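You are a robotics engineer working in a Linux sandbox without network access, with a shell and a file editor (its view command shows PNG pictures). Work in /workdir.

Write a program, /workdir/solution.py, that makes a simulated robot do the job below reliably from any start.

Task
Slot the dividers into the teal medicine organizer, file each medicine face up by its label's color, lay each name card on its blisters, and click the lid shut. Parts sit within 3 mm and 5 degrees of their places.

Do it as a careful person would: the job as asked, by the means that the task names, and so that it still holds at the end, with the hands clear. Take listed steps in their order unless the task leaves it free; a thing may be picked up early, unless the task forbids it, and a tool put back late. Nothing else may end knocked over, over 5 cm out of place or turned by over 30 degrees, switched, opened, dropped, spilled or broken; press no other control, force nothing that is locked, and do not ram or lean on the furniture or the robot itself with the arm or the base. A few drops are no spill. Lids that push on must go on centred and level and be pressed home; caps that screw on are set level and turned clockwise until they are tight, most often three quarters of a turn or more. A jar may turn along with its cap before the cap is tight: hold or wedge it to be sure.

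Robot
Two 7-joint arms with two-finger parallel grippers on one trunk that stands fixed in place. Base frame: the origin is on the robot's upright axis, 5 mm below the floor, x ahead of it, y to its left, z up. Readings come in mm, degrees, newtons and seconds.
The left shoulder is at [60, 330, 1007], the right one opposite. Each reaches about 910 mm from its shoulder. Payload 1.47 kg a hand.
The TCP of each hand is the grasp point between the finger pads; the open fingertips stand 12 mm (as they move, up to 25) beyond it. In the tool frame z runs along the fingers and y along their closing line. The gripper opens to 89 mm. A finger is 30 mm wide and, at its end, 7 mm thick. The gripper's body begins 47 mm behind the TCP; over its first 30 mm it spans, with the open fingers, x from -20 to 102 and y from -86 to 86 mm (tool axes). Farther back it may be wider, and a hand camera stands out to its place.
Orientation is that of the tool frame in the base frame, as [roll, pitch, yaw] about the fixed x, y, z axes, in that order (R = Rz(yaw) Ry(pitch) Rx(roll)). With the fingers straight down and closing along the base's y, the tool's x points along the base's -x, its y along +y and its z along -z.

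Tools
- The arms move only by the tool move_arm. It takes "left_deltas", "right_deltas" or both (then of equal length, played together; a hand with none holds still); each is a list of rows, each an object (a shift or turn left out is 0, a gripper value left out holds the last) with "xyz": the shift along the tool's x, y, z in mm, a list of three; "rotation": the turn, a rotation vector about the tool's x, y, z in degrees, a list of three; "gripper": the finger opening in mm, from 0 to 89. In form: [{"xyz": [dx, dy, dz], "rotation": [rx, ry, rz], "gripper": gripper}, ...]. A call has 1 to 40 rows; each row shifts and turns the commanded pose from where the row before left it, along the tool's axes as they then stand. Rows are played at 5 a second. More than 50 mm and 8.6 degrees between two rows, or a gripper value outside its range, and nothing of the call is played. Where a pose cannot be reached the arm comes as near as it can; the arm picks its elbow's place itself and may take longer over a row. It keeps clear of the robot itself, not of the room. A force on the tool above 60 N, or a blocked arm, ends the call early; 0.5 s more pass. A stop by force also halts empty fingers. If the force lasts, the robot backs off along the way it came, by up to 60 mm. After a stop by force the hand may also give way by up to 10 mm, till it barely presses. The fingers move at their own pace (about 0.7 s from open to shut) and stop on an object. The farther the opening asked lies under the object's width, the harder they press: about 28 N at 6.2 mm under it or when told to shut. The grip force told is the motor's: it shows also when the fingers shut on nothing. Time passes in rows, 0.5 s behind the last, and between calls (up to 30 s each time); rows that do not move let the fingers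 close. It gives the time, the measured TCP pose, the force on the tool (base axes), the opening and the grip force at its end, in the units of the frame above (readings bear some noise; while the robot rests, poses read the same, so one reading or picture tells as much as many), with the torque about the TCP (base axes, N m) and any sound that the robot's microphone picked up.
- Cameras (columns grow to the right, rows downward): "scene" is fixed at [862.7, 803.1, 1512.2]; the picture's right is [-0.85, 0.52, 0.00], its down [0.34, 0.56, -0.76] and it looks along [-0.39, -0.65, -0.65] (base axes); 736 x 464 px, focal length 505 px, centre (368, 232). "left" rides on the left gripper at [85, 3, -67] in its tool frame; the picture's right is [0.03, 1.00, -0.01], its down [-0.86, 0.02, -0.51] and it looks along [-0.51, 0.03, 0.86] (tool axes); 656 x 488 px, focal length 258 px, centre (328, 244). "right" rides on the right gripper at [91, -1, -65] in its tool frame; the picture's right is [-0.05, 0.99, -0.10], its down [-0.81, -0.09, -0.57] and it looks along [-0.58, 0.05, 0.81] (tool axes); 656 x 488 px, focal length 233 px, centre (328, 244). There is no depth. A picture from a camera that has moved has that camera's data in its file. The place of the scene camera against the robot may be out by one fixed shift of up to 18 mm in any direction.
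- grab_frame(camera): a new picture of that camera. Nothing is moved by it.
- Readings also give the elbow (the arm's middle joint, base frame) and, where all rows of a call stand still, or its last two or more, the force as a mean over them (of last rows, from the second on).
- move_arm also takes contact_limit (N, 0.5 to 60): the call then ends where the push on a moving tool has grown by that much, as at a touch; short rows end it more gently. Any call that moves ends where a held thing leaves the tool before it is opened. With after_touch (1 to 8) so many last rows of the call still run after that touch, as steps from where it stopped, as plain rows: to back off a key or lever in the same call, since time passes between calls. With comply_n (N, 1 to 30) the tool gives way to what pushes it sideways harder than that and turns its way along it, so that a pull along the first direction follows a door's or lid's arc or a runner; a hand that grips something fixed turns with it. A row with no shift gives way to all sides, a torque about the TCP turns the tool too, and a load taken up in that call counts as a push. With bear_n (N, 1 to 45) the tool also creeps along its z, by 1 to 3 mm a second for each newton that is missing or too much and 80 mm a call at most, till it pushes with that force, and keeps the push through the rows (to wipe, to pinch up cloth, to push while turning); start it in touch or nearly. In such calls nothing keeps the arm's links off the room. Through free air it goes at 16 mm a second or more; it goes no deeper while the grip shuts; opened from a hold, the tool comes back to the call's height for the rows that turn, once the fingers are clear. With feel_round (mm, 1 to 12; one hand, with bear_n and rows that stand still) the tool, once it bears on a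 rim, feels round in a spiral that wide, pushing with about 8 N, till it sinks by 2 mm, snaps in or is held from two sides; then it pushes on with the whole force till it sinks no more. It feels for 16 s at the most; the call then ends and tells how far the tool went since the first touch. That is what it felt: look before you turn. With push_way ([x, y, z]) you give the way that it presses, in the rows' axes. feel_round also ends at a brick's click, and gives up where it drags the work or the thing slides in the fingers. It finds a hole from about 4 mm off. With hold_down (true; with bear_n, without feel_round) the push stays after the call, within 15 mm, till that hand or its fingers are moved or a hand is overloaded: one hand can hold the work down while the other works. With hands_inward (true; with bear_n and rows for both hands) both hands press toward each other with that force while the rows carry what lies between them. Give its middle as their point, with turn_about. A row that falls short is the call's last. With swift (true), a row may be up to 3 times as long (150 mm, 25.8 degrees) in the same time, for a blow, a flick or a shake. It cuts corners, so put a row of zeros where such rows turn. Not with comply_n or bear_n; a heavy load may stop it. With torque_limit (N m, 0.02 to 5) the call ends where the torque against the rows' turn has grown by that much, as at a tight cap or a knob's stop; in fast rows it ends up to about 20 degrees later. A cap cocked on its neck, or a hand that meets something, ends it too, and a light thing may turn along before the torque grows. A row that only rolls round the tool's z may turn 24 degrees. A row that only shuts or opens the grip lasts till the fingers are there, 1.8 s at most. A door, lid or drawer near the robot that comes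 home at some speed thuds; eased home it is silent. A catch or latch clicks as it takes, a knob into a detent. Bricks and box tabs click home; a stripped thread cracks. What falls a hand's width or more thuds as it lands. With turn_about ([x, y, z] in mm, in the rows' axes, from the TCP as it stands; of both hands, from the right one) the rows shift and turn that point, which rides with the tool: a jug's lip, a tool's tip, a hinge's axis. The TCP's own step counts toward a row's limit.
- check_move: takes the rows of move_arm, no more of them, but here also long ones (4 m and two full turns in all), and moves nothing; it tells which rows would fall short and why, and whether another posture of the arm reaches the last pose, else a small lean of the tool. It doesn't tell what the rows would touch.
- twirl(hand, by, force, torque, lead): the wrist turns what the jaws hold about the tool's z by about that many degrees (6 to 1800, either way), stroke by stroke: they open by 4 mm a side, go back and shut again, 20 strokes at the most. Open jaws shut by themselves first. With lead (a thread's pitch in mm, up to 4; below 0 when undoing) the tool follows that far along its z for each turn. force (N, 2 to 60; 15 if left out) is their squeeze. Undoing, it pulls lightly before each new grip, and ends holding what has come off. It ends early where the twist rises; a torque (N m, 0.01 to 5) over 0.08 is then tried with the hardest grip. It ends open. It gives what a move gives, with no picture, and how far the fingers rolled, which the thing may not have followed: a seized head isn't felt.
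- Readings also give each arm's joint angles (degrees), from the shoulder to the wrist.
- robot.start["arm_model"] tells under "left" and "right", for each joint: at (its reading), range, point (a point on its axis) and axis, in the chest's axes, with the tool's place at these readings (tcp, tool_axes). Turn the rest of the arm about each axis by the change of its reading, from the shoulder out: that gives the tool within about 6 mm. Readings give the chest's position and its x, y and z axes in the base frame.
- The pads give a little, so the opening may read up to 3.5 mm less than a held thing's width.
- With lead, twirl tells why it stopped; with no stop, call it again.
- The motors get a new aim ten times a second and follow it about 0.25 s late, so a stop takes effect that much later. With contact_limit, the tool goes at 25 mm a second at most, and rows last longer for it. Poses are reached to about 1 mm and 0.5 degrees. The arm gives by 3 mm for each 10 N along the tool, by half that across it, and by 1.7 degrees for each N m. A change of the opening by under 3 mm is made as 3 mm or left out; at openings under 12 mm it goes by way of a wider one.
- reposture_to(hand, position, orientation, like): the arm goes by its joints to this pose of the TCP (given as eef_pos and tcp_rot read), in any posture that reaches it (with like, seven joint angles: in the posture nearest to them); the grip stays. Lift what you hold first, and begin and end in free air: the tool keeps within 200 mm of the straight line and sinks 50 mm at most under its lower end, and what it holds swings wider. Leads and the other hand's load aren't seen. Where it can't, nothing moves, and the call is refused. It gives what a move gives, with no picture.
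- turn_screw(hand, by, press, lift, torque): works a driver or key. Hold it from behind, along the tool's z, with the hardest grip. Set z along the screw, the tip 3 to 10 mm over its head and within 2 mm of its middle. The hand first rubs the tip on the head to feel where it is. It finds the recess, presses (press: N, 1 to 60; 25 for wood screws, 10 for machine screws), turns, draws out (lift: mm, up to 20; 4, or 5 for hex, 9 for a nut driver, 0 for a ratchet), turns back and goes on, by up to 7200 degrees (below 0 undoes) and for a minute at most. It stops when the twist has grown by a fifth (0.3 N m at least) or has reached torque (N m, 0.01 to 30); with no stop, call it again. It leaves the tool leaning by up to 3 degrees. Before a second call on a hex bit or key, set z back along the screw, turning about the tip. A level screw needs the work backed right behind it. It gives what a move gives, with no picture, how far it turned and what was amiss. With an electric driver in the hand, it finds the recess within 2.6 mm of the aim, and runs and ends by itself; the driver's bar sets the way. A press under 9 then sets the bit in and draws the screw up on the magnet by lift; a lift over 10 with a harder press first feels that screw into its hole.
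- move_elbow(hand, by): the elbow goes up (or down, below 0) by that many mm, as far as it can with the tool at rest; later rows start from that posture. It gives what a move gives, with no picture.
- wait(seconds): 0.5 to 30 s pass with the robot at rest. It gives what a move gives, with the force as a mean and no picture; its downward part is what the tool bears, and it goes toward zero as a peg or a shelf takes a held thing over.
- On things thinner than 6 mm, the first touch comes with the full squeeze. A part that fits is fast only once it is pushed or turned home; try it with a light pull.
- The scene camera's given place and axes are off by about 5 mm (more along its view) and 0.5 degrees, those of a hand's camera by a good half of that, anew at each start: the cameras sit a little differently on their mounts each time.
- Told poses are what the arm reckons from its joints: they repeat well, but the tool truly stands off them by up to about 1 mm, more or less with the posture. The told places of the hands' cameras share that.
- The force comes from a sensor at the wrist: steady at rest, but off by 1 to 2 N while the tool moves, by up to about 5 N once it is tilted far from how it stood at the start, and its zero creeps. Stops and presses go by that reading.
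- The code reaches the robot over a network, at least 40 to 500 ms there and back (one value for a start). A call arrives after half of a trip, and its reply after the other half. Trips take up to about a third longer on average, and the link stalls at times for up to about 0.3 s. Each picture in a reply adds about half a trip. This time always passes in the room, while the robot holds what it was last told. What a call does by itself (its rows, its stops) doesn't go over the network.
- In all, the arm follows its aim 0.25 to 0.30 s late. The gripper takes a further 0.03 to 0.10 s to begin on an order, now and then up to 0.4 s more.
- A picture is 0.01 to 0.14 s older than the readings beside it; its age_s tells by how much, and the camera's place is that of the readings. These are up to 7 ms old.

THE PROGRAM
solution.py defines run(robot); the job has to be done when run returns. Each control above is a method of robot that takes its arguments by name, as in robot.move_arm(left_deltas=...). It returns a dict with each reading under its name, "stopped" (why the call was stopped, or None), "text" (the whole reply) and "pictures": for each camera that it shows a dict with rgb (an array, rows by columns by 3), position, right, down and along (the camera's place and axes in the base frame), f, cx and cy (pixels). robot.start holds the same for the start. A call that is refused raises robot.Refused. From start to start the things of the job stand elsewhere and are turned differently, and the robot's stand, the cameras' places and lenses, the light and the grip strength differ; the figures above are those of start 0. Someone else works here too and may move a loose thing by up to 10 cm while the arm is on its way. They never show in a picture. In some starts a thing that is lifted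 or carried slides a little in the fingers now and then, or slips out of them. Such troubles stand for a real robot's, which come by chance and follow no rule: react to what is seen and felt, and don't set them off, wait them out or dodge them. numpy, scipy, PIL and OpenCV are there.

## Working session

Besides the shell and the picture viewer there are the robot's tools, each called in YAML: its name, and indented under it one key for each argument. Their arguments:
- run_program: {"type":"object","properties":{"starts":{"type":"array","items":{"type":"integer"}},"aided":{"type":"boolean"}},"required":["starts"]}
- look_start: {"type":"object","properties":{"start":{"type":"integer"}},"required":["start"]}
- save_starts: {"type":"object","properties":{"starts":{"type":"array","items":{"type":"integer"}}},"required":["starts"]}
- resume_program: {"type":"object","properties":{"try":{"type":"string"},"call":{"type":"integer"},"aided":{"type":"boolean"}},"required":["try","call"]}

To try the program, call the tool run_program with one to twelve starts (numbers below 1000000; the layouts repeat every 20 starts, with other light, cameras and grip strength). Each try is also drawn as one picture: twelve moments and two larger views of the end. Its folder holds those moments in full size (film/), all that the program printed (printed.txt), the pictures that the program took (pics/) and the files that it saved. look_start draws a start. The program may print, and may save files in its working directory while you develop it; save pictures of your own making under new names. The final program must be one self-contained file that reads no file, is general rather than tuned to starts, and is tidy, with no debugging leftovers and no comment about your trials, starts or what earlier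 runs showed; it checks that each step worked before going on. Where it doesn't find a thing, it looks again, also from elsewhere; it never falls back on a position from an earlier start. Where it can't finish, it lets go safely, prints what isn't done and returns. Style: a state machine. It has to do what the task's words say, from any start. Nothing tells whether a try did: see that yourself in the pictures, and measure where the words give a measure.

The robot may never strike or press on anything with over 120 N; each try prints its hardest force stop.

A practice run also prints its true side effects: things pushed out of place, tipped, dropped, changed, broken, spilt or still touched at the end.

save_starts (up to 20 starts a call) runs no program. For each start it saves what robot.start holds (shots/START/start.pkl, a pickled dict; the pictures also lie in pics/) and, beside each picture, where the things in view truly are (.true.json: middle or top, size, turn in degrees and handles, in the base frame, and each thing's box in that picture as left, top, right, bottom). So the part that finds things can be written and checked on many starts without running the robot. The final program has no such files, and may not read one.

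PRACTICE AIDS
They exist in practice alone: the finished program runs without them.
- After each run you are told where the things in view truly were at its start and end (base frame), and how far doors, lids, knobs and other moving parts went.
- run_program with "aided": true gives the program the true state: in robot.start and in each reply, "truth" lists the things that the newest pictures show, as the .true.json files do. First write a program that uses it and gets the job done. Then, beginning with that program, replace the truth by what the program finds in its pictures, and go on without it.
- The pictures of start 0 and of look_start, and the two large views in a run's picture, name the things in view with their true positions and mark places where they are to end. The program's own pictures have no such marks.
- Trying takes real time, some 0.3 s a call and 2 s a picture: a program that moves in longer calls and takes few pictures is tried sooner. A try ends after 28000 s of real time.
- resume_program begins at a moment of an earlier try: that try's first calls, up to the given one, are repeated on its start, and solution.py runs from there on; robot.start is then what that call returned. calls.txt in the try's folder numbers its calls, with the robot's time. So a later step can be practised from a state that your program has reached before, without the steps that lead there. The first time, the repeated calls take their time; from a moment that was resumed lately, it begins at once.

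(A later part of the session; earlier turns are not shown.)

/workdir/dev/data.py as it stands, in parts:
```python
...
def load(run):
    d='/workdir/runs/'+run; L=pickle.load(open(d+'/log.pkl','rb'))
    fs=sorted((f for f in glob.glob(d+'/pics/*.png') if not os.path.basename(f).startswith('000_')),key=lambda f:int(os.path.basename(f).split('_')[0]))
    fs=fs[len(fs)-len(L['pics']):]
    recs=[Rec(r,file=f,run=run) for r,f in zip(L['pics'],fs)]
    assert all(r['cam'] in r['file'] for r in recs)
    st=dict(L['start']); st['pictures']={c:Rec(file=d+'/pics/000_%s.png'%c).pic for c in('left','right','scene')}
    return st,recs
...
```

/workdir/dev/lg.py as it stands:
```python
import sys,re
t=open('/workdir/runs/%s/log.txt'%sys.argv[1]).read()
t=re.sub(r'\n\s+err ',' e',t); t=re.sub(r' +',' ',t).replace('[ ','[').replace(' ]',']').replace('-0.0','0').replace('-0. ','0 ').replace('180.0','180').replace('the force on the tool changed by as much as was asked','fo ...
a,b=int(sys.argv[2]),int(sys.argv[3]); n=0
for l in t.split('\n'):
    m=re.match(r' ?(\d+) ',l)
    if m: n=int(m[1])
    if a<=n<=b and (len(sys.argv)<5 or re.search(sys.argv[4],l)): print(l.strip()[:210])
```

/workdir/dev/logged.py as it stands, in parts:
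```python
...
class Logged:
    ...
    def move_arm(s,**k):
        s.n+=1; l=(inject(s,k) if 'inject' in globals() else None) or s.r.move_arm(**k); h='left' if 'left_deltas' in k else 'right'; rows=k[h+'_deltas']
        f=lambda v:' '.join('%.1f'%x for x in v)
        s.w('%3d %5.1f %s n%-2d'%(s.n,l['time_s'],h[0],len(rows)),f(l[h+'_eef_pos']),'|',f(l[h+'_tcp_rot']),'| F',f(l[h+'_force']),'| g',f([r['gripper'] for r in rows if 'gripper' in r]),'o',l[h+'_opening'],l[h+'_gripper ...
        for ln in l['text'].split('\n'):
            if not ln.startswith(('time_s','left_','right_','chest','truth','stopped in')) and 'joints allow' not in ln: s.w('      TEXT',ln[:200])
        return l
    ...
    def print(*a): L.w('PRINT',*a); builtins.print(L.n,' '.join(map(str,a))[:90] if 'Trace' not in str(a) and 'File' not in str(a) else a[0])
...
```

run_program:
  starts: [103,114,118,301,302,304]
  aided: true

```text
start 103: the program ran to its end; ended at 1842 s after 726 calls; force stops 0; side effects: none; picture: runs/012_start103/film.png
truly, at the start (base frame, mm): teal medicine organizer middle [493.0, 166.0, 837.0], turned -80.0 degrees; white divider middle [440.0, -35.0, 839.0], turned 88.0 degrees; white divider middle [439.0, -67.0, 839.0], turned 88.0 degrees; white divider middle [437.0, -99.0, 839.0], turned 88.0 degrees; white divider middle [436.0, -130.0, 839.0], turned 88.0 degrees; cold and cough carton middle [569.0, 515.0, 828.0], turned -24.0 degrees; antacid tub middle [399.0, 364.0, 832.0], turned 107.0 degrees; lip gel pot middle [486.0, 353.0, 828.0], turned 97.0 degrees; blue blister bundle middle [354.0, 464.0, 827.0], turned 91.0 degrees; cramp relief card middle [605.0, -210.0, 831.0], turned -62.0 degrees; green blister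 bundle middle [413.0, 502.0, 827.0], turned 74.0 degrees; gas relief card middle [524.0, -59.0, 831.0], turned -62.0 degrees; pink blister bundle middle [443.0, 419.0, 827.0], turned 22.0 degrees; allergy relief card middle [564.0, -134.0, 831.0], turned -62.0 degrees; teal medicine organizer lid middle [612.0, 188.0, 928.0], turned to 122.0 degrees (shut 0.0, open 122.0); divider holder middle [438.0, -83.0, 824.0], turned -92.0 degrees
truly, at the end (base frame, mm): teal medicine organizer middle [418.0, 140.0, 837.0], turned -64.0 degrees; white divider middle [369.0, 158.0, 838.0], turned 116.0 degrees; white divider middle [439.0, -67.0, 839.0], turned 88.0 degrees; white divider middle [437.0, -99.0, 839.0], turned 88.0 degrees; white divider middle [402.0, 90.0, 838.0], turned 116.0 degrees; cold and cough carton middle [569.0, 515.0, 828.0], turned -24.0 degrees; antacid tub middle [399.0, 364.0, 832.0], turned 107.0 degrees; lip gel pot middle [486.0, 353.0, 828.0], turned 97.0 degrees; blue blister bundle middle [354.0, 464.0, 827.0], turned 91.0 degrees; cramp relief card middle [605.0, -210.0, 831.0], turned -62.0 degrees; green blister bundle middle [413.0, 502.0, 827.0], turned 74.0 degrees; gas relief card middle [524.0, -59.0, 831.0], turned -62.0 degrees; pink blister bundle middle [443.0, 419.0, 827.0], turned 22.0 degrees; allergy relief card middle [564.0, -134.0, 831.0], turned -62.0 degrees; sponge middle [644.0, 591.0, 833.0]; teal medicine organizer lid middle [526.0, 193.0, 928.0], turned to 122.0 degrees (shut 0.0, open 122.0)
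truly, parts that move: teal medicine organizer lid turns from 0 (shut) to 122 (open) degrees: 122 at the start, 122 to 122 on the way, 122 at the end; scale tare button slides from 0 (shut) to 2 (open) mm: -0 at the start, -0 to -0 on the way, -0 at the end; print key slides from 0 (shut) to 2 (open) mm: -0 at the start, -0 to -0 on the way, -0 at the end; printer power key slides from 0 (shut) to 2 (open) mm: -0 at the start, -0 to -0 on the way, -0 at the end; next name key slides from 0 (shut) to 2 (open) mm: -0 at the start, -0 to -0 on the way, -0 at the end; thermometer key slides from 0 (shut) to 2 (open) mm: -0 at the start, -0 to -0 on the way, -0 at the end; left drawer slides from 0 (shut) to 340 (open) mm: 0 at the start, 0 to 0 on the way, 0 at the end
36 carry: the white divider slipped out of the fingers
74 grasp: the fingers missed the white divider
117 hand_over: the fingers missed the white divider
189 grasp: the fingers missed the white divider
233 hand_over: the fingers missed the white divider
277 grasp: the fingers missed the white divider
345 grasp: the fingers missed the white divider
389 hand_over: the fingers missed the white divider
463 grasp: the fingers missed the white divider
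537 grasp: the fingers missed the white divider
575 grasp: the fingers missed the white divider
611 grasp: the fingers missed the white divider
648 grasp: the fingers missed the white divider
726 Not done: white divider, white divider, red carton, purple tub, yellow pot, blue blister b

start 114: the program ran to its end; ended at 858 s after 454 calls; force stops 1, the hardest at 61 N; side effects: none; picture: runs/012_start114/film.png
truly, at the start (base frame, mm): teal medicine organizer middle [523.0, 134.0, 847.0], turned -84.0 degrees; white divider middle [494.0, -68.0, 849.0], turned 85.0 degrees; white divider middle [491.0, -100.0, 849.0], turned 85.0 degrees; white divider middle [489.0, -132.0, 849.0], turned 85.0 degrees; white divider middle [486.0, -164.0, 849.0], turned 85.0 degrees; cold and cough carton middle [559.0, 299.0, 838.0], turned -177.0 degrees; antacid tub middle [457.0, 379.0, 842.0], turned 27.0 degrees; lip gel pot middle [574.0, 401.0, 838.0], turned 57.0 degrees; blue blister bundle middle [644.0, 499.0, 836.0], turned -65.0 degrees; cramp relief card middle [616.0, -202.0, 840.0], turned -86.0 degrees; green blister bundle middle [447.0, 473.0, 836.0], turned 21.0 degrees; gas relief card middle [605.0, -48.0, 840.0], turned -86.0 degrees; pink blister bundle middle [474.0, 302.0, 836.0], turned 98.0 degrees; allergy relief card middle [610.0, -125.0, 840.0], turned -86.0 degrees; divider holder middle [490.0, -116.0, 833.0], turned -95.0 degrees; teal medicine organizer lid middle [644.0, 146.0, 937.0], turned to 122.0 degrees (shut 0.0, open 122.0)
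truly, at the end (base frame, mm): teal medicine organizer middle [535.0, 131.0, 847.0], turned -86.0 degrees; white divider middle [569.0, 172.0, 848.0], turned 94.0 degrees; white divider middle [502.0, 91.0, 848.0], turned 94.0 degrees; white divider middle [576.0, 97.0, 848.0], turned 94.0 degrees; white divider middle [496.0, 167.0, 848.0], turned 95.0 degrees; cold and cough carton middle [568.0, 210.0, 842.0], turned 94.0 degrees; antacid tub middle [572.0, 134.0, 846.0], turned 101.0 degrees; lip gel pot middle [579.0, 58.0, 842.0], turned 56.0 degrees; blue blister bundle middle [493.0, 203.0, 840.0], turned -86.0 degrees; cramp relief card middle [495.0, 205.0, 851.0], turned -86.0 degrees; green blister bundle middle [498.0, 129.0, 840.0], turned 95.0 degrees; gas relief card middle [501.0, 129.0, 851.0], turned -85.0 degrees; pink blister bundle middle [505.0, 54.0, 840.0], turned 95.0 degrees; allergy relief card middle [506.0, 53.0, 851.0], turned -86.0 degrees
truly, parts that move: teal medicine organizer lid turns from 0 (shut) to 122 (open) degrees: 122 at the start, -0 to 122 on the way, -0 at the end; scale tare button slides from 0 (shut) to 2 (open) mm: -0 at the start, -0 to -0 on the way, -0 at the end; thermometer key slides from 0 (shut) to 2 (open) mm: -0 at the start, -0 to -0 on the way, -0 at the end; printer power key slides from 0 (shut) to 2 (open) mm: -0 at the start, -0 to -0 on the way, -0 at the end; next name key slides from 0 (shut) to 2 (open) mm: -0 at the start, -0 to -0 on the way, -0 at the end; left drawer slides from 0 (shut) to 340 (open) mm: 0 at the start, 0 to 0 on the way, 0 at the end; print key slides from 0 (shut) to 2 (open) mm: -0 at the start, -0 to -0 on the way, -0 at the end
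97 approach: the purple tub is not where it was
253 carry: the right hand fell short
340 latch: the lid has not clicked shut
357 latch: the lid has not clicked shut
374 latch: the lid has not clicked shut
387 latch: the left hand fell short
400 latch: the left hand fell short
413 latch: the left hand fell short
426 latch: the left hand fell short
439 latch: the left hand fell short
452 latch: the left hand fell short
454 Not done: lid

start 118: the program ran to its end; ended at 1062 s after 469 calls; force stops 5, the hardest at 62 N; side effects: none; picture: runs/012_start118/film.png
truly, at the start (base frame, mm): teal medicine organizer middle [548.0, 35.0, 832.0], turned -94.0 degrees; white divider middle [437.0, -177.0, 829.0], turned 101.0 degrees; white divider middle [443.0, -229.0, 834.0], turned 95.0 degrees; white divider middle [446.0, -261.0, 834.0], turned 95.0 degrees; white divider middle [449.0, -293.0, 834.0], turned 95.0 degrees; cold and cough carton middle [627.0, 301.0, 823.0], turned 110.0 degrees; antacid tub middle [636.0, 375.0, 827.0], turned 84.0 degrees; lip gel pot middle [491.0, 223.0, 823.0], turned -3.0 degrees; blue blister bundle middle [702.0, 372.0, 821.0], turned 110.0 degrees; cramp relief card middle [540.0, -339.0, 825.0], turned -129.0 degrees; green blister bundle middle [605.0, 215.0, 821.0], turned -103.0 degrees; gas relief card middle [641.0, -214.0, 825.0], turned -129.0 degrees; pink blister bundle middle [522.0, 382.0, 821.0], turned 62.0 degrees; allergy relief card middle [590.0, -277.0, 825.0], turned -129.0 degrees; divider holder middle [445.0, -245.0, 818.0], turned -85.0 degrees; teal medicine organizer lid middle [668.0, 25.0, 922.0], turned to 122.0 degrees (shut 0.0, open 122.0)
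truly, at the end (base frame, mm): teal medicine organizer middle [587.0, 4.0, 832.0], turned -94.0 degrees; white divider middle [548.0, -31.0, 833.0], turned -94.0 degrees; white divider middle [627.0, 39.0, 833.0], turned -94.0 degrees; white divider middle [553.0, 44.0, 833.0], turned 85.0 degrees; white divider middle [622.0, -36.0, 833.0], turned -94.0 degrees; cold and cough carton middle [630.0, 76.0, 827.0], turned 86.0 degrees; antacid tub middle [625.0, 0.0, 831.0], turned 76.0 degrees; lip gel pot middle [620.0, -75.0, 827.0], turned -7.0 degrees; blue blister bundle middle [556.0, 80.0, 825.0], turned 86.0 degrees; cramp relief card middle [557.0, 82.0, 836.0], turned -95.0 degrees; green blister bundle middle [550.0, 7.0, 825.0], turned -94.0 degrees; gas relief card middle [551.0, 5.0, 836.0], turned -94.0 degrees; pink blister bundle middle [545.0, -69.0, 825.0], turned 86.0 degrees; allergy relief card middle [547.0, -69.0, 836.0], turned -94.0 degrees; divider holder middle [445.0, -244.0, 818.0], turned -85.0 degrees; softgel blister middle [628.0, -597.0, 814.0], turned -66.0 degrees
truly, parts that move: teal medicine organizer lid turns from 0 (shut) to 122 (open) degrees: 122 at the start, -0 to 122 on the way, -0 at the end; scale tare button slides from 0 (shut) to 2 (open) mm: -0 at the start, -0 to -0 on the way, -0 at the end; thermometer key slides from 0 (shut) to 2 (open) mm: -0 at the start, -0 to -0 on the way, -0 at the end; print key slides from 0 (shut) to 2 (open) mm: -0 at the start, -0 to -0 on the way, -0 at the end; next name key slides from 0 (shut) to 2 (open) mm: -0 at the start, -0 to -0 on the way, -0 at the end; left drawer slides from 0 (shut) to 340 (open) mm: 0 at the start, 0 to 0 on the way, 0 at the end
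78 approach: the white divider is not where it was
115 hand_over: the white divider slipped out of the fingers
229 approach: the green blister bundle is not where it was
383 latch: the lid has not clicked shut
400 latch: the lid has not clicked shut
417 latch: the lid has not clicked shut
434 latch: the lid has not clicked shut
451 latch: the lid has not clicked shut
469 The organizer is filled and shut.

start 301: the program ran to its end; ended at 568 s after 272 calls; force stops 1, the hardest at 60 N; side effects: none; picture: runs/012_start301/film.png
truly, at the start (base frame, mm): teal medicine organizer middle [537.0, 139.0, 850.0], turned -90.0 degrees; white divider middle [496.0, -84.0, 852.0], turned 93.0 degrees; white divider middle [497.0, -116.0, 852.0], turned 93.0 degrees; white divider middle [499.0, -148.0, 852.0], turned 93.0 degrees; white divider middle [501.0, -180.0, 852.0], turned 93.0 degrees; cold and cough carton middle [600.0, 419.0, 841.0], turned 138.0 degrees; antacid tub middle [446.0, 296.0, 845.0], turned -154.0 degrees; lip gel pot middle [495.0, 454.0, 841.0], turned 22.0 degrees; blue blister bundle middle [546.0, 498.0, 839.0], turned -180.0 degrees; cramp relief card middle [615.0, -231.0, 844.0], turned -102.0 degrees; green blister bundle middle [436.0, 406.0, 839.0], turned -87.0 degrees; gas relief card middle [650.0, -62.0, 844.0], turned -102.0 degrees; pink blister bundle middle [590.0, 348.0, 839.0], turned -177.0 degrees; allergy relief card middle [633.0, -146.0, 844.0], turned -102.0 degrees; divider holder middle [498.0, -132.0, 836.0], turned -87.0 degrees; teal medicine organizer lid middle [658.0, 140.0, 940.0], turned to 122.0 degrees (shut 0.0, open 122.0)
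truly, at the end (base frame, mm): teal medicine organizer middle [539.0, 139.0, 850.0], turned -90.0 degrees; white divider middle [576.0, 101.0, 851.0], turned 90.0 degrees; white divider middle [502.0, 101.0, 851.0], turned 90.0 degrees; white divider middle [502.0, 176.0, 851.0], turned 90.0 degrees; white divider middle [577.0, 176.0, 851.0], turned 90.0 degrees; cold and cough carton middle [576.0, 213.0, 845.0], turned 90.0 degrees; antacid tub middle [576.0, 137.0, 849.0], turned -164.0 degrees; lip gel pot middle [575.0, 65.0, 845.0], turned 19.0 degrees; blue blister bundle middle [503.0, 213.0, 843.0], turned -90.0 degrees; cramp relief card middle [503.0, 215.0, 855.0], turned -90.0 degrees; green blister bundle middle [503.0, 139.0, 843.0], turned -90.0 degrees; gas relief card middle [502.0, 140.0, 855.0], turned -90.0 degrees; pink blister bundle middle [503.0, 62.0, 843.0], turned -90.0 degrees; allergy relief card middle [502.0, 64.0, 855.0], turned -90.0 degrees; sponge middle [669.0, 576.0, 845.0]
truly, parts that move: teal medicine organizer lid turns from 0 (shut) to 122 (open) degrees: 122 at the start, -0 to 122 on the way, -0 at the end; scale tare button slides from 0 (shut) to 2 (open) mm: -0 at the start, -0 to -0 on the way, -0 at the end; thermometer key slides from 0 (shut) to 2 (open) mm: -0 at the start, -0 to -0 on the way, -0 at the end; print key slides from 0 (shut) to 2 (open) mm: -0 at the start, -0 to -0 on the way, -0 at the end
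108 check: the purple tub is off its place
272 The organizer is filled and shut.

start 302: the program ran to its end; ended at 813 s after 450 calls; force stops 4, the hardest at 64 N; side effects: none; picture: runs/012_start302/film.png
truly, at the start (base frame, mm): teal medicine organizer middle [475.0, 122.0, 842.0], turned -83.0 degrees; white divider middle [462.0, -45.0, 844.0], turned 89.0 degrees; white divider middle [461.0, -77.0, 844.0], turned 89.0 degrees; white divider middle [461.0, -109.0, 844.0], turned 89.0 degrees; white divider middle [464.0, -163.0, 839.0], turned 93.0 degrees; cold and cough carton middle [594.0, 310.0, 833.0], turned -50.0 degrees; antacid tub middle [524.0, 379.0, 837.0], turned -127.0 degrees; lip gel pot middle [431.0, 325.0, 833.0], turned -109.0 degrees; blue blister bundle middle [449.0, 452.0, 831.0], turned -35.0 degrees; cramp relief card middle [601.0, -146.0, 835.0], turned -90.0 degrees; green blister bundle middle [655.0, 490.0, 831.0], turned 179.0 degrees; gas relief card middle [601.0, 13.0, 835.0], turned -90.0 degrees; pink blister bundle middle [509.0, 286.0, 831.0], turned 46.0 degrees; allergy relief card middle [601.0, -67.0, 835.0], turned -90.0 degrees; divider holder middle [461.0, -93.0, 828.0], turned -91.0 degrees; teal medicine organizer lid middle [595.0, 137.0, 932.0], turned to 122.0 degrees (shut 0.0, open 122.0)
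truly, at the end (base frame, mm): teal medicine organizer middle [517.0, 95.0, 842.0], turned -82.0 degrees; white divider middle [476.0, 127.0, 843.0], turned 98.0 degrees; white divider middle [559.0, 62.0, 843.0], turned 98.0 degrees; white divider middle [549.0, 137.0, 843.0], turned 98.0 degrees; white divider middle [486.0, 52.0, 843.0], turned 98.0 degrees; cold and cough carton middle [545.0, 173.0, 837.0], turned -82.0 degrees; antacid tub middle [554.0, 100.0, 841.0], turned -117.0 degrees; lip gel pot middle [564.0, 26.0, 837.0], turned -97.0 degrees; blue blister bundle middle [472.0, 163.0, 835.0], turned -82.0 degrees; cramp relief card middle [475.0, 162.0, 847.0], turned -83.0 degrees; green blister bundle middle [481.0, 90.0, 835.0], turned 97.0 degrees; gas relief card middle [485.0, 91.0, 847.0], turned -83.0 degrees; pink blister bundle middle [491.0, 15.0, 835.0], turned 98.0 degrees; allergy relief card middle [494.0, 15.0, 847.0], turned -83.0 degrees; softgel blister middle [572.0, -505.0, 824.0], turned -98.0 degrees; softgel blister middle [638.0, -458.0, 824.0], turned -93.0 degrees
truly, parts that move: teal medicine organizer lid turns from 0 (shut) to 122 (open) degrees: 122 at the start, -0 to 122 on the way, -0 at the end; scale tare button slides from 0 (shut) to 2 (open) mm: -0 at the start, -0 to -0 on the way, -0 at the end; thermometer key slides from 0 (shut) to 1 (open) mm: -0 at the start, -0 to -0 on the way, -0 at the end; next name key slides from 0 (shut) to 2 (open) mm: -0 at the start, -0 to -0 on the way, -0 at the end; print key slides from 0 (shut) to 2 (open) mm: -0 at the start, -0 to -0 on the way, -0 at the end; left drawer slides from 0 (shut) to 340 (open) mm: 0 at the start, 0 to 0 on the way, 0 at the end; printer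 power key slides from 0 (shut) to 2 (open) mm: -0 at the start, -0 to -0 on the way, -0 at the end
244 check: the green name card is off its place
244 choose: no green name card is seen where a hand can take it
269 choose: no green name card is seen where a hand can take it
316 latch: the lid has not clicked shut
333 latch: the lid has not clicked shut
350 latch: the lid has not clicked shut
367 latch: the lid has not clicked shut
384 latch: the lid has not clicked shut
401 latch: the lid has not clicked shut
418 latch: the lid has not clicked shut
435 latch: the lid has not clicked shut
448 latch: the left hand fell short
450 Not done: lid

start 304: the program ran to its end; ended at 875 s after 447 calls; force stops 9, the hardest at 62 N; side effects: none; picture: runs/012_start304/film.png
truly, at the start (base frame, mm): teal medicine organizer middle [419.0, 71.0, 847.0], turned -91.0 degrees; white divider middle [368.0, -128.0, 844.0], turned 93.0 degrees; white divider middle [352.0, -179.0, 849.0], turned 96.0 degrees; white divider middle [356.0, -211.0, 849.0], turned 96.0 degrees; white divider middle [359.0, -243.0, 849.0], turned 96.0 degrees; cold and cough carton middle [566.0, 210.0, 838.0], turned -94.0 degrees; antacid tub middle [505.0, 416.0, 842.0], turned 99.0 degrees; lip gel pot middle [382.0, 253.0, 838.0], turned -84.0 degrees; blue blister bundle middle [437.0, 320.0, 837.0], turned 35.0 degrees; cramp relief card middle [446.0, -271.0, 841.0], turned -101.0 degrees; green blister bundle middle [533.0, 302.0, 837.0], turned -11.0 degrees; gas relief card middle [478.0, -104.0, 841.0], turned -101.0 degrees; pink blister bundle middle [443.0, 237.0, 837.0], turned -144.0 degrees; allergy relief card middle [462.0, -188.0, 841.0],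 turned -101.0 degrees; teal medicine organizer lid middle [539.0, 68.0, 938.0], turned to 122.0 degrees (shut 0.0, open 122.0); divider holder middle [354.0, -195.0, 834.0], turned -84.0 degrees
truly, at the end (base frame, mm): teal medicine organizer middle [443.0, 110.0, 847.0], turned -93.0 degrees; white divider middle [405.0, 75.0, 848.0], turned 87.0 degrees; white divider middle [409.0, 149.0, 848.0], turned 87.0 degrees; white divider middle [478.0, 71.0, 848.0], turned -93.0 degrees; white divider middle [482.0, 146.0, 848.0], turned -93.0 degrees; cold and cough carton middle [483.0, 184.0, 842.0], turned -93.0 degrees; antacid tub middle [480.0, 108.0, 846.0], turned 87.0 degrees; lip gel pot middle [476.0, 32.0, 843.0], turned -67.0 degrees; blue blister bundle middle [411.0, 188.0, 841.0], turned 86.0 degrees; cramp relief card middle [411.0, 188.0, 852.0], turned -93.0 degrees; green blister bundle middle [407.0, 112.0, 841.0], turned -94.0 degrees; gas relief card middle [407.0, 115.0, 852.0], turned -93.0 degrees; pink blister bundle middle [403.0, 38.0, 841.0], turned -93.0 degrees; allergy relief card middle [403.0, 39.0, 852.0], turned -93.0 degrees; softgel blister middle [499.0, -567.0, 830.0], turned -20.0 degrees; thermometer key middle [485.0, -354.0, 837.0], slid to -0.0 (shut 0.0, open 1.0)
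truly, parts that move: teal medicine organizer lid turns from 0 (shut) to 122 (open) degrees: 122 at the start, -0 to 122 on the way, -0 at the end; scale tare button slides from 0 (shut) to 2 (open) mm: -0 at the start, -0 to -0 on the way, -0 at the end; next name key slides from 0 (shut) to 2 (open) mm: -0 at the start, -0 to -0 on the way, -0 at the end; printer power key slides from 0 (shut) to 2 (open) mm: -0 at the start, -0 to -0 on the way, -0 at the end; thermometer key slides from 0 (shut) to 1 (open) mm: -0 at the start, -0 to -0 on the way, -0 at the end; left drawer slides from 0 (shut) to 340 (open) mm: 0 at the start, 0 to 0 on the way, 0 at the end
191 grasp: the fingers missed the red carton
309 latch: the lid has not clicked shut
326 latch: the lid has not clicked shut
343 latch: the lid has not clicked shut
360 latch: the lid has not clicked shut
377 latch: the lid has not clicked shut
394 latch: the lid has not clicked shut
411 latch: the lid has not clicked shut
428 latch: the lid has not clicked shut
445 latch: the lid has not clicked shut
447 Not done: lid
```

```bash
cd /workdir && python3 dev/lg.py 012_start304 288 330 | cut -c1-190; echo; python3 dev/lg.py 012_start114 322 342 | cut -c1-190
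```

```text
288 pic right
BOX 0.92 137 moved 0.9 E [-1.2 0.2 -0.2] 0.3
289 501.9 r n2 547.9 24.4 1036.5 | 179.8 0.1 88.3 | F -0.2 0.8 -0.2 | g o 79.6 0.0 el 1246 j2 27 j3 -8 tw 126 e[0. -0.2 -0.8] [-0.2 -0.1 0.]
290 506.6 r n20 493.1 26.2 1018.6 | 179.9 -0.3 88.3 | F 0.0 0.8 -0.3 | g 80.0 o 79.6 0.2 el 1273 j2 16 j3 -7 tw 130 cont=6 e[0.2 -0.1 0.2] [-0.1 0.3 0.]
291 508.4 r n6 521.1 25.2 1027.6 | 179.9 -0.1 88.3 | F -0.2 0.9 -0.3 | g 24.0 o 24.4 0.0 el 1261 j2 21 j3 -7 tw 128 cont=6 e[0. -0.1 0.9] [-0.1 0.1 0.]
292 517.1 r n40 366.2 30.3 969.2 | 155.4 0.1 88.4 | F -0.6 0.7 -0.2 | g 24.0 o 24.4 0.4 el 1304 j2 -8 j3 4 tw 166 cont=6
293 520.6 r n14 340.2 29.9 917.6 | 145.2 0.0 88.5 | F -0.6 0.9 -0.2 | g o 24.4 0.7 el 1304 j2 -6 j3 10 tw 190 cont=6 e[-0.5 -0.4 -1.3] [0.2 0.1 -0.1]
294 522.9 r n8 314.5 31.3 954.9 | 145.2 0.0 88.5 | F -0.2 0.7 -0.3 | g o 24.4 0.2 el 1304 j2 -12 j3 7 tw 187 e[0.7 0.2 -0.3] [0. 0. -0.]
-- latch
295 526.1 r n13 358.2 75.1 974.3 | -179.7 0.0 163.7 | F -0.2 0.6 -0.1 | g 0.0 o 0.0 23.3 el 1292 j2 6 j3 -4 tw 70 e[-0.8 0.4 0.5] [0.3 0 -0.]
296 pic right
BOX 0.83 223 moved 5.5 E [3. 3.7 -1.4] -0.9
297 527.7 r n3 371.6 77.7 918.7 | 180 -0.2 162.5 | F -0.2 0.6 -0.4 | g o 0.0 22.8 el 1285 j2 11 j3 -4 tw 69 e[-0.2 -0.5 -0.1] [0 0.2 0.1]
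298 530.6 r n18 371.5 78.1 902.6 | 180 -0.2 162.5 | F 0.0 0.7 1.2 | g o 0.0 22.6 el 1282 j2 12 j3 -4 tw 69 cont=3 STOP row 11 (right hand): force; the commanded pose now lies on the row's li
299 531.7 r n9 371.6 78.2 902.6 | 180 -0.2 162.5 | F 0.1 0.6 1.1 | g o 0.0 21.6 el 1282 j2 12 j3 -4 tw 69 cont=3 STOP row 3 (right hand): force; the commanded pose now lies on the row's line
300 533.0 r n3 357.3 77.9 907.3 | 179.8 0.2 164.1 | F -0.2 0.8 -0.4 | g o 0.0 23.4 el 1287 j2 10 j3 -3 tw 70 e[0. -0.9 0.3] [-0.2 -0.2 -0.2]
301 537.2 r n34 358.6 79.1 903.2 | 179.6 0.0 164.1 | F -0.2 -0.4 2.9 | g o 0.0 21.8 el 1285 j2 11 j3 -3 tw 69 cont=18 STOP row 18 (right hand): force; the commanded pose now lies on the row'
302 542.4 r n30 359.2 81.5 903.0 | 179.4 -0.4 164.0 | F -0.6 -1.2 4.9 | g o 0.0 22.1 el 1285 j2 11 j3 -2 tw 69 cont=30 STOP row 23 (right hand): force; the commanded pose now lies on the row
303 548.4 r n30 359.2 83.4 896.5 | 179.1 0.1 163.9 | F -0.7 -0.2 2.0 | g o 0.0 22.7 el 1284 j2 11 j3 -2 tw 70 cont=45 STOP row 27 (right hand): the force on the tool passed its limit at 60 N
TEXT heard: click
TEXT stops so far: 1, the hardest at 60 N e[-0.3 4.9 -22.9] [-0.9 -0.1 0.]
304 549.5 r n2 358.8 78.8 913.5 | 179.8 -0.1 163.9 | F -0.2 0.6 -0.5 | g o 0.0 23.2 el 1287 j2 10 j3 -2 tw 70
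TEXT stops so far: 1, the hardest at 60 N e[-1.1 0.4 0.1] [-0.2 0.1 0.]
305 550.6 r n2 371.3 77.9 917.9 | -179.9 0.0 162.5 | F -0.3 0.6 -0.4 | g o 0.0 22.5 el 1285 j2 11 j3 -2 tw 70
TEXT stops so far: 1, the hardest at 60 N e[0.2 -0.4 0.7] [0.1 0. 0.1]
306 553.9 r n17 371.4 78.5 896.4 | -179.9 0.0 162.5 | F -0.1 0.7 0.1 | g o 0.0 21.9 el 1281 j2 13 j3 -2 tw 70 cont=3 STOP row 14 (right hand): force; the commanded pose now lies on the row's
TEXT stops so far: 1, the hardest at 60 N e[0.2 0.2 -11.8] [0.1 0. 0.1]
307 555.1 r n6 371.5 78.7 896.4 | -179.9 0.0 162.5 | F -0.3 0.5 0.2 | g o 0.0 22.0 el 1281 j2 13 j3 -2 tw 70 cont=3 STOP row 3 (right hand): force; the commanded pose now lies on the row's l
TEXT stops so far: 1, the hardest at 60 N e[0.2 0.4 -11.8] [0.1 0. 0.1]
308 556.5 r n4 361.0 78.5 973.5 | 179.8 0.1 163.7 | F -0.2 0.8 -0.5 | g o 0.0 22.3 el 1292 j2 7 j3 -0 tw 70
TEXT stops so far: 1, the hardest at 60 N e[0.5 -0.3 0.1] [-0.2 -0.1 -0.1]
309 pic right
BOX 0.83 223 moved 2.7 E [2.9 1.9 -2.8] 0.1
PRINT latch: the lid has not clicked shut
-- let_go
310 560.1 r n13 361.4 77.9 1035.3 | 179.7 0.2 163.6 | F -0.2 0.7 -0.4 | g o 0.0 22.6 el 1294 j2 5 j3 0 tw 70 cont=12
TEXT stops so far: 1, the hardest at 60 N e[-0.7 -0.2 0.2] [-0.1 -0.1 0.1]
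-- latch
311 561.3 r n3 363.3 79.4 971.6 | -179.7 0.0 163.6 | F -0.3 0.6 -0.7 | g 0.0 o 0.0 22.4 el 1291 j2 8 j3 1 tw 70
TEXT stops so far: 1, the hardest at 60 N e[0.1 -0.4 0.6] [0.3 0 -0.1]
312 pic right
BOX 0.82 222 moved 0.4 E [2.7 1.5 -2.9] 0.1
313 562.9 r n3 373.1 79.2 916.8 | 179.9 -0.3 162.4 | F -0.6 0.4 -0.7 | g o 0.0 22.9 el 1284 j2 11 j3 1 tw 70
TEXT stops so far: 1, the hardest at 60 N e[0.3 0. 0.3] [-0.1 0.3 0.1]
314 566.1 r n17 372.9 79.7 896.2 | 179.8 0.2 162.9 | F -0.2 0.6 0.2 | g o 0.0 22.2 el 1281 j2 13 j3 1 tw 70 cont=3 STOP row 13 (right hand): force; the commanded pose now lies on the row's l
TEXT stops so far: 1, the hardest at 60 N e[0.6 0.5 -13.1] [-0.2 -0.2 -0.4]
315 567.3 r n7 373.0 79.9 896.2 | 179.9 0.2 162.7 | F 0.0 0.9 0.3 | g o 0.0 22.0 el 1281 j2 13 j3 1 tw 70 cont=3 STOP row 3 (right hand): force; the commanded pose now lies on the row's line
TEXT stops so far: 1, the hardest at 60 N e[0.6 0.7 -13.1] [-0.1 -0.2 -0.2]
316 568.6 r n3 358.8 79.3 901.5 | -179.8 -0.3 164.0 | F 0.0 0.7 -0.3 | g o 0.0 22.7 el 1284 j2 11 j3 2 tw 70
TEXT stops so far: 1, the hardest at 60 N e[0.4 -0.4 -0.3] [0.2 0.3 -0.2]
317 572.8 r n30 360.7 80.0 896.2 | 179.6 0.0 163.8 | F -0.1 0.4 0.5 | g o 0.0 22.6 el 1284 j2 11 j3 2 tw 70 cont=18 STOP row 18 (right hand): force; the commanded pose now lies on the row's 
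TEXT stops so far: 1, the hardest at 60 N e[-1.2 0.8 -24.1] [-0.4 0 0.]
318 577.4 r n25 359.7 80.0 896.4 | -179.8 0.1 163.9 | F -0.1 0.5 1.3 | g o 0.0 22.2 el 1284 j2 12 j3 3 tw 71 cont=30 STOP row 20 (right hand): force; the commanded pose now lies on the row's
TEXT stops so far: 1, the hardest at 60 N e[-0.2 0.5 -24.3] [0.2 -0.1 -0.1]
319 583.1 r n25 361.7 82.9 895.8 | 179.0 0.3 163.9 | F -6.9 -8.7 38.9 | g o 0.0 22.1 el 1283 j2 12 j3 3 tw 70 cont=45
TEXT stops so far: 1, the hardest at 60 N e[-1.3 3.9 -23.7] [-1. -0.3 -0.1]
320 586.8 r n25 363.0 83.9 896.3 | 178.7 0.4 163.7 | F -0.3 0.4 2.1 | g o 0.0 22.8 el 1284 j2 12 j3 3 tw 71 cont=55 STOP row 16 (right hand): the force on the tool passed its limit at 61 N (
TEXT stops so far: 2, the hardest at 61 N e[-2.3 5.2 -24.2] [-1.3 -0.4 0.1]
321 587.8 r n2 358.9 79.3 910.9 | 179.9 -0.1 163.7 | F 0.1 1.0 -0.4 | g o 0.0 22.9 el 1286 j2 10 j3 4 tw 71
TEXT stops so far: 2, the hardest at 61 N e[0.3 -0.4 1.2] [-0.1 0.1 0.1]
322 588.9 r n2 373.6 78.8 917.7 | -179.6 0.1 162.7 | F -0.2 0.9 -0.4 | g o 0.0 22.9 el 1284 j2 12 j3 3 tw 71
TEXT stops so far: 2, the hardest at 61 N e[-0.3 -0.2 -0.6] [0.4 -0.1 -0.2]
323 592.3 r n18 373.4 79.4 896.3 | -180 -0.1 162.7 | F 0.1 0.8 0.3 | g o 0.0 21.9 el 1281 j2 13 j3 3 tw 70 cont=3 STOP row 14 (right hand): force; the commanded pose now lies on the row's li
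TEXT stops so far: 2, the hardest at 61 N e[0. 0.3 -13.2] [0. 0.1 -0.2]
324 593.5 r n7 373.6 79.7 896.3 | -180 -0.1 162.7 | F 0.0 0.9 0.3 | g o 0.0 22.0 el 1281 j2 13 j3 4 tw 70 cont=3 STOP row 3 (right hand): force; the commanded pose now lies on the row's line
TEXT stops so far: 2, the hardest at 61 N e[-0.1 0.7 -13.2] [0. 0.1 -0.2]
325 595.0 r n4 363.0 78.7 972.1 | 179.8 0.0 162.9 | F 0.3 0.8 -0.3 | g o 0.0 22.5 el 1291 j2 7 j3 5 tw 71
TEXT stops so far: 2, the hardest at 61 N e[0.1 -0.8 -0.] [-0.2 0 0.6]
326 pic right
BOX 0.84 226 moved 7.1 E [2.9 2.3 -2.9] -0.1
PRINT latch: the lid has not clicked shut
-- let_go
327 598.5 r n13 362.8 78.8 1034.0 | 179.8 0.0 162.9 | F 0.0 0.9 -0.3 | g o 0.0 22.6 el 1293 j2 6 j3 5 tw 71 cont=12
TEXT stops so far: 2, the hardest at 61 N e[0.2 0.3 0.1] [0 0 0.]
-- latch
328 599.8 r n3 367.9 85.4 971.8 | -179.9 0.2 163.6 | F -0.2 0.9 -0.2 | g 0.0 o 0.0 23.0 el 1288 j2 9 j3 6 tw 71
TEXT stops so far: 2, the hardest at 61 N e[-0.4 0.1 0.3] [0.1 -0.2 -0.1]
329 pic right
BOX 0.80 217 moved 0.7 E [2.2 2.2 -2.6] 0.1
330 601.4 r n3 376.3 84.7 917.7 | -179.9 -0.2 162.6 | F 0.0 0.7 -0.2 | g o 0.0 22.2 el 1282 j2 13 j3 6 tw 71
TEXT stops so far: 2, the hardest at 61 N e[0.5 -0.2 -0.3] [0.1 0.2 0.]

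322 554.9 l n2 646.7 194.9 1037.8 | -179.7 0.3 -83.7 | F 0.3 0.4 -0.4 | g o 80.0 0.0 el 1232 j2 34 j3 -49 tw 96 e[-0.7 -0.2 -0.2] [0.3 -0.3 -0.2]
323 559.3 l n19 595.9 189.5 1017.6 | 179.9 -0.1 -83.8 | F 0.3 0.4 -0.4 | g 80.0 o 80.0 0.1 el 1264 j2 23 j3 -55 tw 98 cont=6 e[-0.7 0.7 0.3] [-0.1 0.1 -0.1]
324 561.3 l n7 625.0 190.1 1027.6 | 179.9 -0.1 -83.9 | F 0.1 0.1 -0.2 | g 24.0 o 24.0 0.1 el 1246 j2 30 j3 -52 tw 96 cont=6 e[1.8 -0.3 0.] [-0.1 0.1 0.]
325 569.9 l n40 470.5 176.4 967.8 | -155.2 0.1 -84.0 | F -0.7 0.4 0.6 | g 24.0 o 24.0 0.9 el 1291 j2 -24 j3 -39 tw 152 cont=6
326 573.3 l n14 444.8 173.2 917.0 | -145.1 0.1 -84.1 | F 0.5 0.3 0.2 | g o 24.0 0.4 el 1294 j2 -23 j3 -31 tw 176 cont=6 e[-0.7 -0.1 -1.3] [-0.1 0.1 0.3]
327 575.5 l n8 419.1 171.2 953.8 | -145.1 0.1 -84.1 | F 0.3 0.4 0.3 | g o 24.0 0.1 el 1277 j2 -34 j3 -28 tw 171 e[-0.7 0.1 0.1] [0. 0. -0.]
-- latch
328 578.0 l n10 465.3 129.5 974.0 | -179.9 -0.2 -136.3 | F 0.5 0.5 -0.3 | g 0.0 o 0.0 22.3 el 1300 j2 -9 j3 -66 tw 77 e[-0.3 -0.2 -0.1] [0.1 0.2 -0.1]
329 pic left
BOX 0.77 199 moved 6.9 E [3.7 -2.9 -2.7] 0.3
330 579.4 l n3 481.5 126.9 916.8 | 179.9 -0.2 -135.8 | F -0.1 0.5 0.0 | g o 0.0 22.1 el 1294 j2 8 j3 -70 tw 63 e[-0.4 -0.6 0.5] [-0.1 0.2 0.]
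331 582.0 l n17 481.7 127.5 902.1 | 179.9 -0.2 -135.7 | F 0.2 0.6 1.5 | g o 0.0 22.8 el 1291 j2 11 j3 -68 tw 61 cont=3 STOP row 10 (left hand): force; the commanded pose now lies on the row'
332 583.1 l n10 481.2 127.5 902.0 | -179.8 0.4 -135.8 | F 0.0 0.9 1.7 | g o 0.0 22.9 el 1292 j2 10 j3 -68 tw 62 cont=3 STOP row 3 (left hand): force; the commanded pose now lies on the row's
333 584.3 l n3 466.7 125.8 906.4 | 179.9 -0.2 -136.6 | F 0.1 0.2 -0.2 | g o 0.0 22.3 el 1298 j2 4 j3 -70 tw 66 e[0 0.3 0.6] [-0.1 0.2 -0.1]
334 588.8 l n35 467.5 124.9 895.9 | 179.9 -0.2 -136.5 | F -0.7 1.1 1.5 | g o 0.0 22.1 el 1296 j2 7 j3 -68 tw 64 cont=18 STOP row 19 (left hand): force; the commanded pose now lies on the row
TEXT heard: click e[0 -0.9 -23.6] [-0.1 0.2 -0.2]
335 589.8 l n2 466.6 126.3 911.5 | 179.8 0.3 -136.7 | F 0.1 0.1 -0.4 | g o 0.0 22.4 el 1299 j2 2 j3 -69 tw 68 e[-0.3 0.8 0.8] [-0.2 -0.3 -0.]
336 590.8 l n2 480.5 126.2 917.0 | 179.9 -0.2 -136.1 | F -0.1 0.3 -0.1 | g o 0.0 22.9 el 1295 j2 7 j3 -68 tw 63 e[0.8 -0.4 0.3] [-0.1 0.2 0.3]
337 593.9 l n17 481.4 127.9 895.8 | -179.8 -0.1 -135.8 | F 0.2 0.4 0.3 | g o 0.0 22.2 el 1291 j2 10 j3 -66 tw 61 cont=3 STOP row 13 (left hand): force; the commanded pose now lies on the row
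338 594.9 l n7 481.3 127.6 895.8 | -179.9 -0.1 -135.8 | F -0.1 0.2 0.1 | g o 0.0 22.9 el 1291 j2 10 j3 -66 tw 61 cont=3 STOP row 2 (left hand): force; the commanded pose now lies on the row'
339 596.3 l n4 470.6 126.0 972.2 | -179.7 0.4 -136.4 | F 0.1 0.3 -0.2 | g o 0.0 22.9 el 1301 j2 -6 j3 -65 tw 75 e[0.2 0.2 0.1] [0.3 -0.4 -0.]
340 pic left
BOX 0.79 204 moved 2.1 E [4. -1.8 -4.] -0.1
PRINT latch: the lid has not clicked shut
-- let_go
341 599.6 l n13 470.2 125.4 1034.2 | -179.7 0.4 -136.3 | F -0.1 0.2 -0.3 | g o 0.0 22.9 el 1300 j2 -10 j3 -63 tw 78 cont=12 e[0.3 -0.5 -0.] [0 0 -0.1]
-- latch
342 600.8 l n3 471.7 128.6 970.9 | 179.9 -0.2 -136.3 | F 0.0 0.3 -0.3 | g 0.0 o 0.0 22.8 el 1301 j2 -5 j3 -66 tw 74 e[-0.5 0.9 0.1] [-0.1 0.2 0.1]
```

```bash
cd /workdir && sed -i "s/'truth','stopped in')/'truth','stopped in','stops so far')/" dev/logged.py && sed -i "s/^t=re.sub(r'\\\\n\\\\s+err '/t=re.sub(r'\\\\n.*stops so far.*','',t); t=re.sub(r'\\\\n\\\\s+err '/" dev/lg.py && grep -c reposture runs/012*/log.txt; grep -B2 -A1 reposture runs/012_start114/log.txt | grep -v err | cut -c1-150 | head -16; python3 dev/lg.py 012_start114 238 260 | cut -c1-230; python3 - <<'EOF'
import pickle
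L=pickle.load(open('/workdir/runs/012_start114/log.pkl','rb'))
for h in('left','right'): print(L['start']['arm_model'][h]['range'])
EOF
```

```text
runs/012_start103/log.txt:3
runs/012_start114/log.txt:1
runs/012_start118/log.txt:2
runs/012_start301/log.txt:1
runs/012_start302/log.txt:0
runs/012_start304/log.txt:0
258 444.0 r n15 301.3 -539.8 1084.6 | 179.9 -0.3 26.2 | F 0.0 0.1 0.3 | g  o 40.8 0.0 el 1109 j2 -77 j3 -42 tw 172  
259 reposture_to {'hand': 'right', 'position': [300.2, -539.9, 1085.832611439004], 'orientation': None
260 452.3 r n20 502.8 153.8 975.0 | -180.0 0.1 117.5 | F -0.1 0.0 -0.1 | g 89.0 o 88.8 0.0 el 1185 j2 45 j3 36 tw 121  
238 407.7 r n11 496.2 55.3 869.5 | -179.7 -0.3 96.0 | F -0.1 0.2 0.2 | g o 38.0 2.4 el 1167 j2 -54 j3 -107 tw 156 cont=4 e[-0.7 -0.4 0.2] [0.3 0.3 0.1]
239 pic right
240 408.9 r n2 496.9 55.1 869.5 | -179.7 -0.3 96.0 | F -0.1 0.3 0.4 | g 41.0 o 40.8 0.2 el 1167 j2 -54 j3 -107 tw 156
241 410.6 r n5 496.8 55.8 932.2 | -179.7 -0.3 96.0 | F 0.2 0.4 0.2 | g o 40.8 0.0 el 1185 j2 -50 j3 -103 tw 154 e[0.7 0 -0.7] [0. 0. -0.]
-- check
242 pic right
BOX 0.88 263 moved 0.3 E [0.6 0.4 -0.2] 0.1
CHK name card 0.99 69 off 0.5 0.2 E [0.1 0.5 0.4] -0.1
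-- approach green name card cost 33 lean 0
243 415.9 r n16 302.5 -540.7 1087.2 | 179.7 0.0 13.4 | F 0.0 0.2 0.1 | g o 40.8 0.1 el 1153 j2 -68 j3 -44 tw 177 e[2.1 1.3 -1.4] [-0.3 0. -0.]
244 419.5 r n14 555.9 -95.8 944.4 | -179.9 -0.3 95.1 | F 0.3 0.4 0.0 | g 56.0 o 56.0 0.1 el 1178 j2 -54 j3 -92 tw 144 e[1.9 -1.9 -0.5] [0.1 0.3 -0.3]
245 pic right
246 420.8 r n3 603.7 -48.9 917.8 | -179.9 0.4 95.0 | F 0.0 0.1 0.5 | g 56.0 o 56.0 0.1 el 1150 j2 -59 j3 -102 tw 142 e[-0.4 -0.3 1.1] [0.1 -0.4 -0.1]
247 pic right
FIT name card 0.92 129 off 214.7 1.5 E [0.6 0.3 0.6] 0.7
-- grasp
248 423.8 r n11 605.6 -48.0 866.2 | 179.7 -0.1 94.6 | F 0.0 0.2 0.2 | g o 56.0 0.0 el 1133 j2 -62 j3 -104 tw 144 cont=4 e[0.5 0.3 -0.3] [-0.3 0.1 0.1]
249 425.0 r n3 606.3 -49.1 858.6 | -179.7 0.0 94.6 | F -0.2 0.8 0.4 | g o 56.0 0.1 el 1129 j2 -63 j3 -105 tw 144 cont=3 e[-0.6 0.9 -0.7] [0.3 0. 0.1]
250 426.4 r n3 606.1 -49.3 858.5 | -179.7 0.0 94.5 | F 0.1 0.3 0.5 | g 41.5 37.5 o 38.0 0.3 el 1129 j2 -63 j3 -105 tw 144
251 427.6 r n3 606.1 -49.3 858.5 | -179.7 0.0 94.5 | F 0.1 0.4 0.2 | g 41.2 37.2 o 38.0 2.7 el 1129 j2 -63 j3 -105 tw 144
252 429.0 r n4 605.9 -48.9 920.5 | -179.7 0.0 94.6 | F 0.1 0.2 0.4 | g o 38.0 2.6 el 1150 j2 -59 j3 -102 tw 142 e[0.4 -0.5 0.] [0 0 -0.1]
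-- carry
253 430.5 r n6 522.9 77.8 928.5 | 179.8 -0.1 95.8 | F 0.4 0.1 0.3 | g o 38.0 2.4 el 1122 j2 -66 j3 -92 tw 157
TEXT right hand out of reach, approached as far as the arm can: row 4 (row 4: joint 1 at its end (1 is at the shoulder); short by 20.0 mm and 0.0 degrees) e[-56.3 28.5 3.2] [-0.2 0.1 0.3]
PRINT carry: the right hand fell short
-- let_go
254 432.3 r n5 606.2 -50.1 919.8 | -179.9 0.0 94.6 | F 0.0 0.3 0.2 | g o 38.0 2.5 el 1119 j2 -67 j3 -92 tw 145 e[-0.8 0.7 0.7] [0.1 0. 0.1]
255 435.5 r n13 605.0 -48.7 858.7 | -179.9 0.0 94.6 | F 0.1 0.2 0.3 | g o 38.0 2.4 el 1094 j2 -72 j3 -94 tw 147 cont=4 e[0.7 -0.4 -0.2] [0.1 0. 0.1]
256 436.5 r n2 605.0 -48.6 858.8 | -179.9 0.0 94.6 | F 0.3 0.1 0.5 | g 41.0 o 40.8 0.1 el 1094 j2 -72 j3 -94 tw 147
257 439.7 r n13 604.6 -48.4 921.2 | -179.9 0.0 94.7 | F 0.3 0.1 0.2 | g o 40.8 0.1 el 1119 j2 -67 j3 -91 tw 145 cont=12 e[0.2 -0.5 -0.4] [0 0 -0.1]
-- search
258 444.0 r n15 301.3 -539.8 1084.6 | 179.9 -0.3 26.2 | F 0.0 0.1 0.3 | g o 40.8 0.0 el 1109 j2 -77 j3 -42 tw 172 e[1. 0.4 1.2] [-0.1 0.3 -0.]
259 reposture_to {'hand': 'right', 'position': [300.2, -539.9, 1085.832611439004], 'orientation': None
260 452.3 r n20 502.8 153.8 975.0 | -180 0.1 117.5 | F -0.1 0.0 -0.1 | g 89.0 o 88.8 0.0 el 1185 j2 45 j3 36 tw 121 e[0.6 0. 0.8] [0 -0.1 -0.]
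[[-175.0, 175.0], [-116.0, 118.0], [-175.0, 175.0], [-3.0, 181.0], [-175.0, 175.0], [-95.0, 178.0], [-175.0, 175.0]]
[[-175.0, 175.0], [-116.0, 118.0], [-175.0, 175.0], [-3.0, 181.0], [-175.0, 175.0], [-95.0, 178.0], [-175.0, 175.0]]
```

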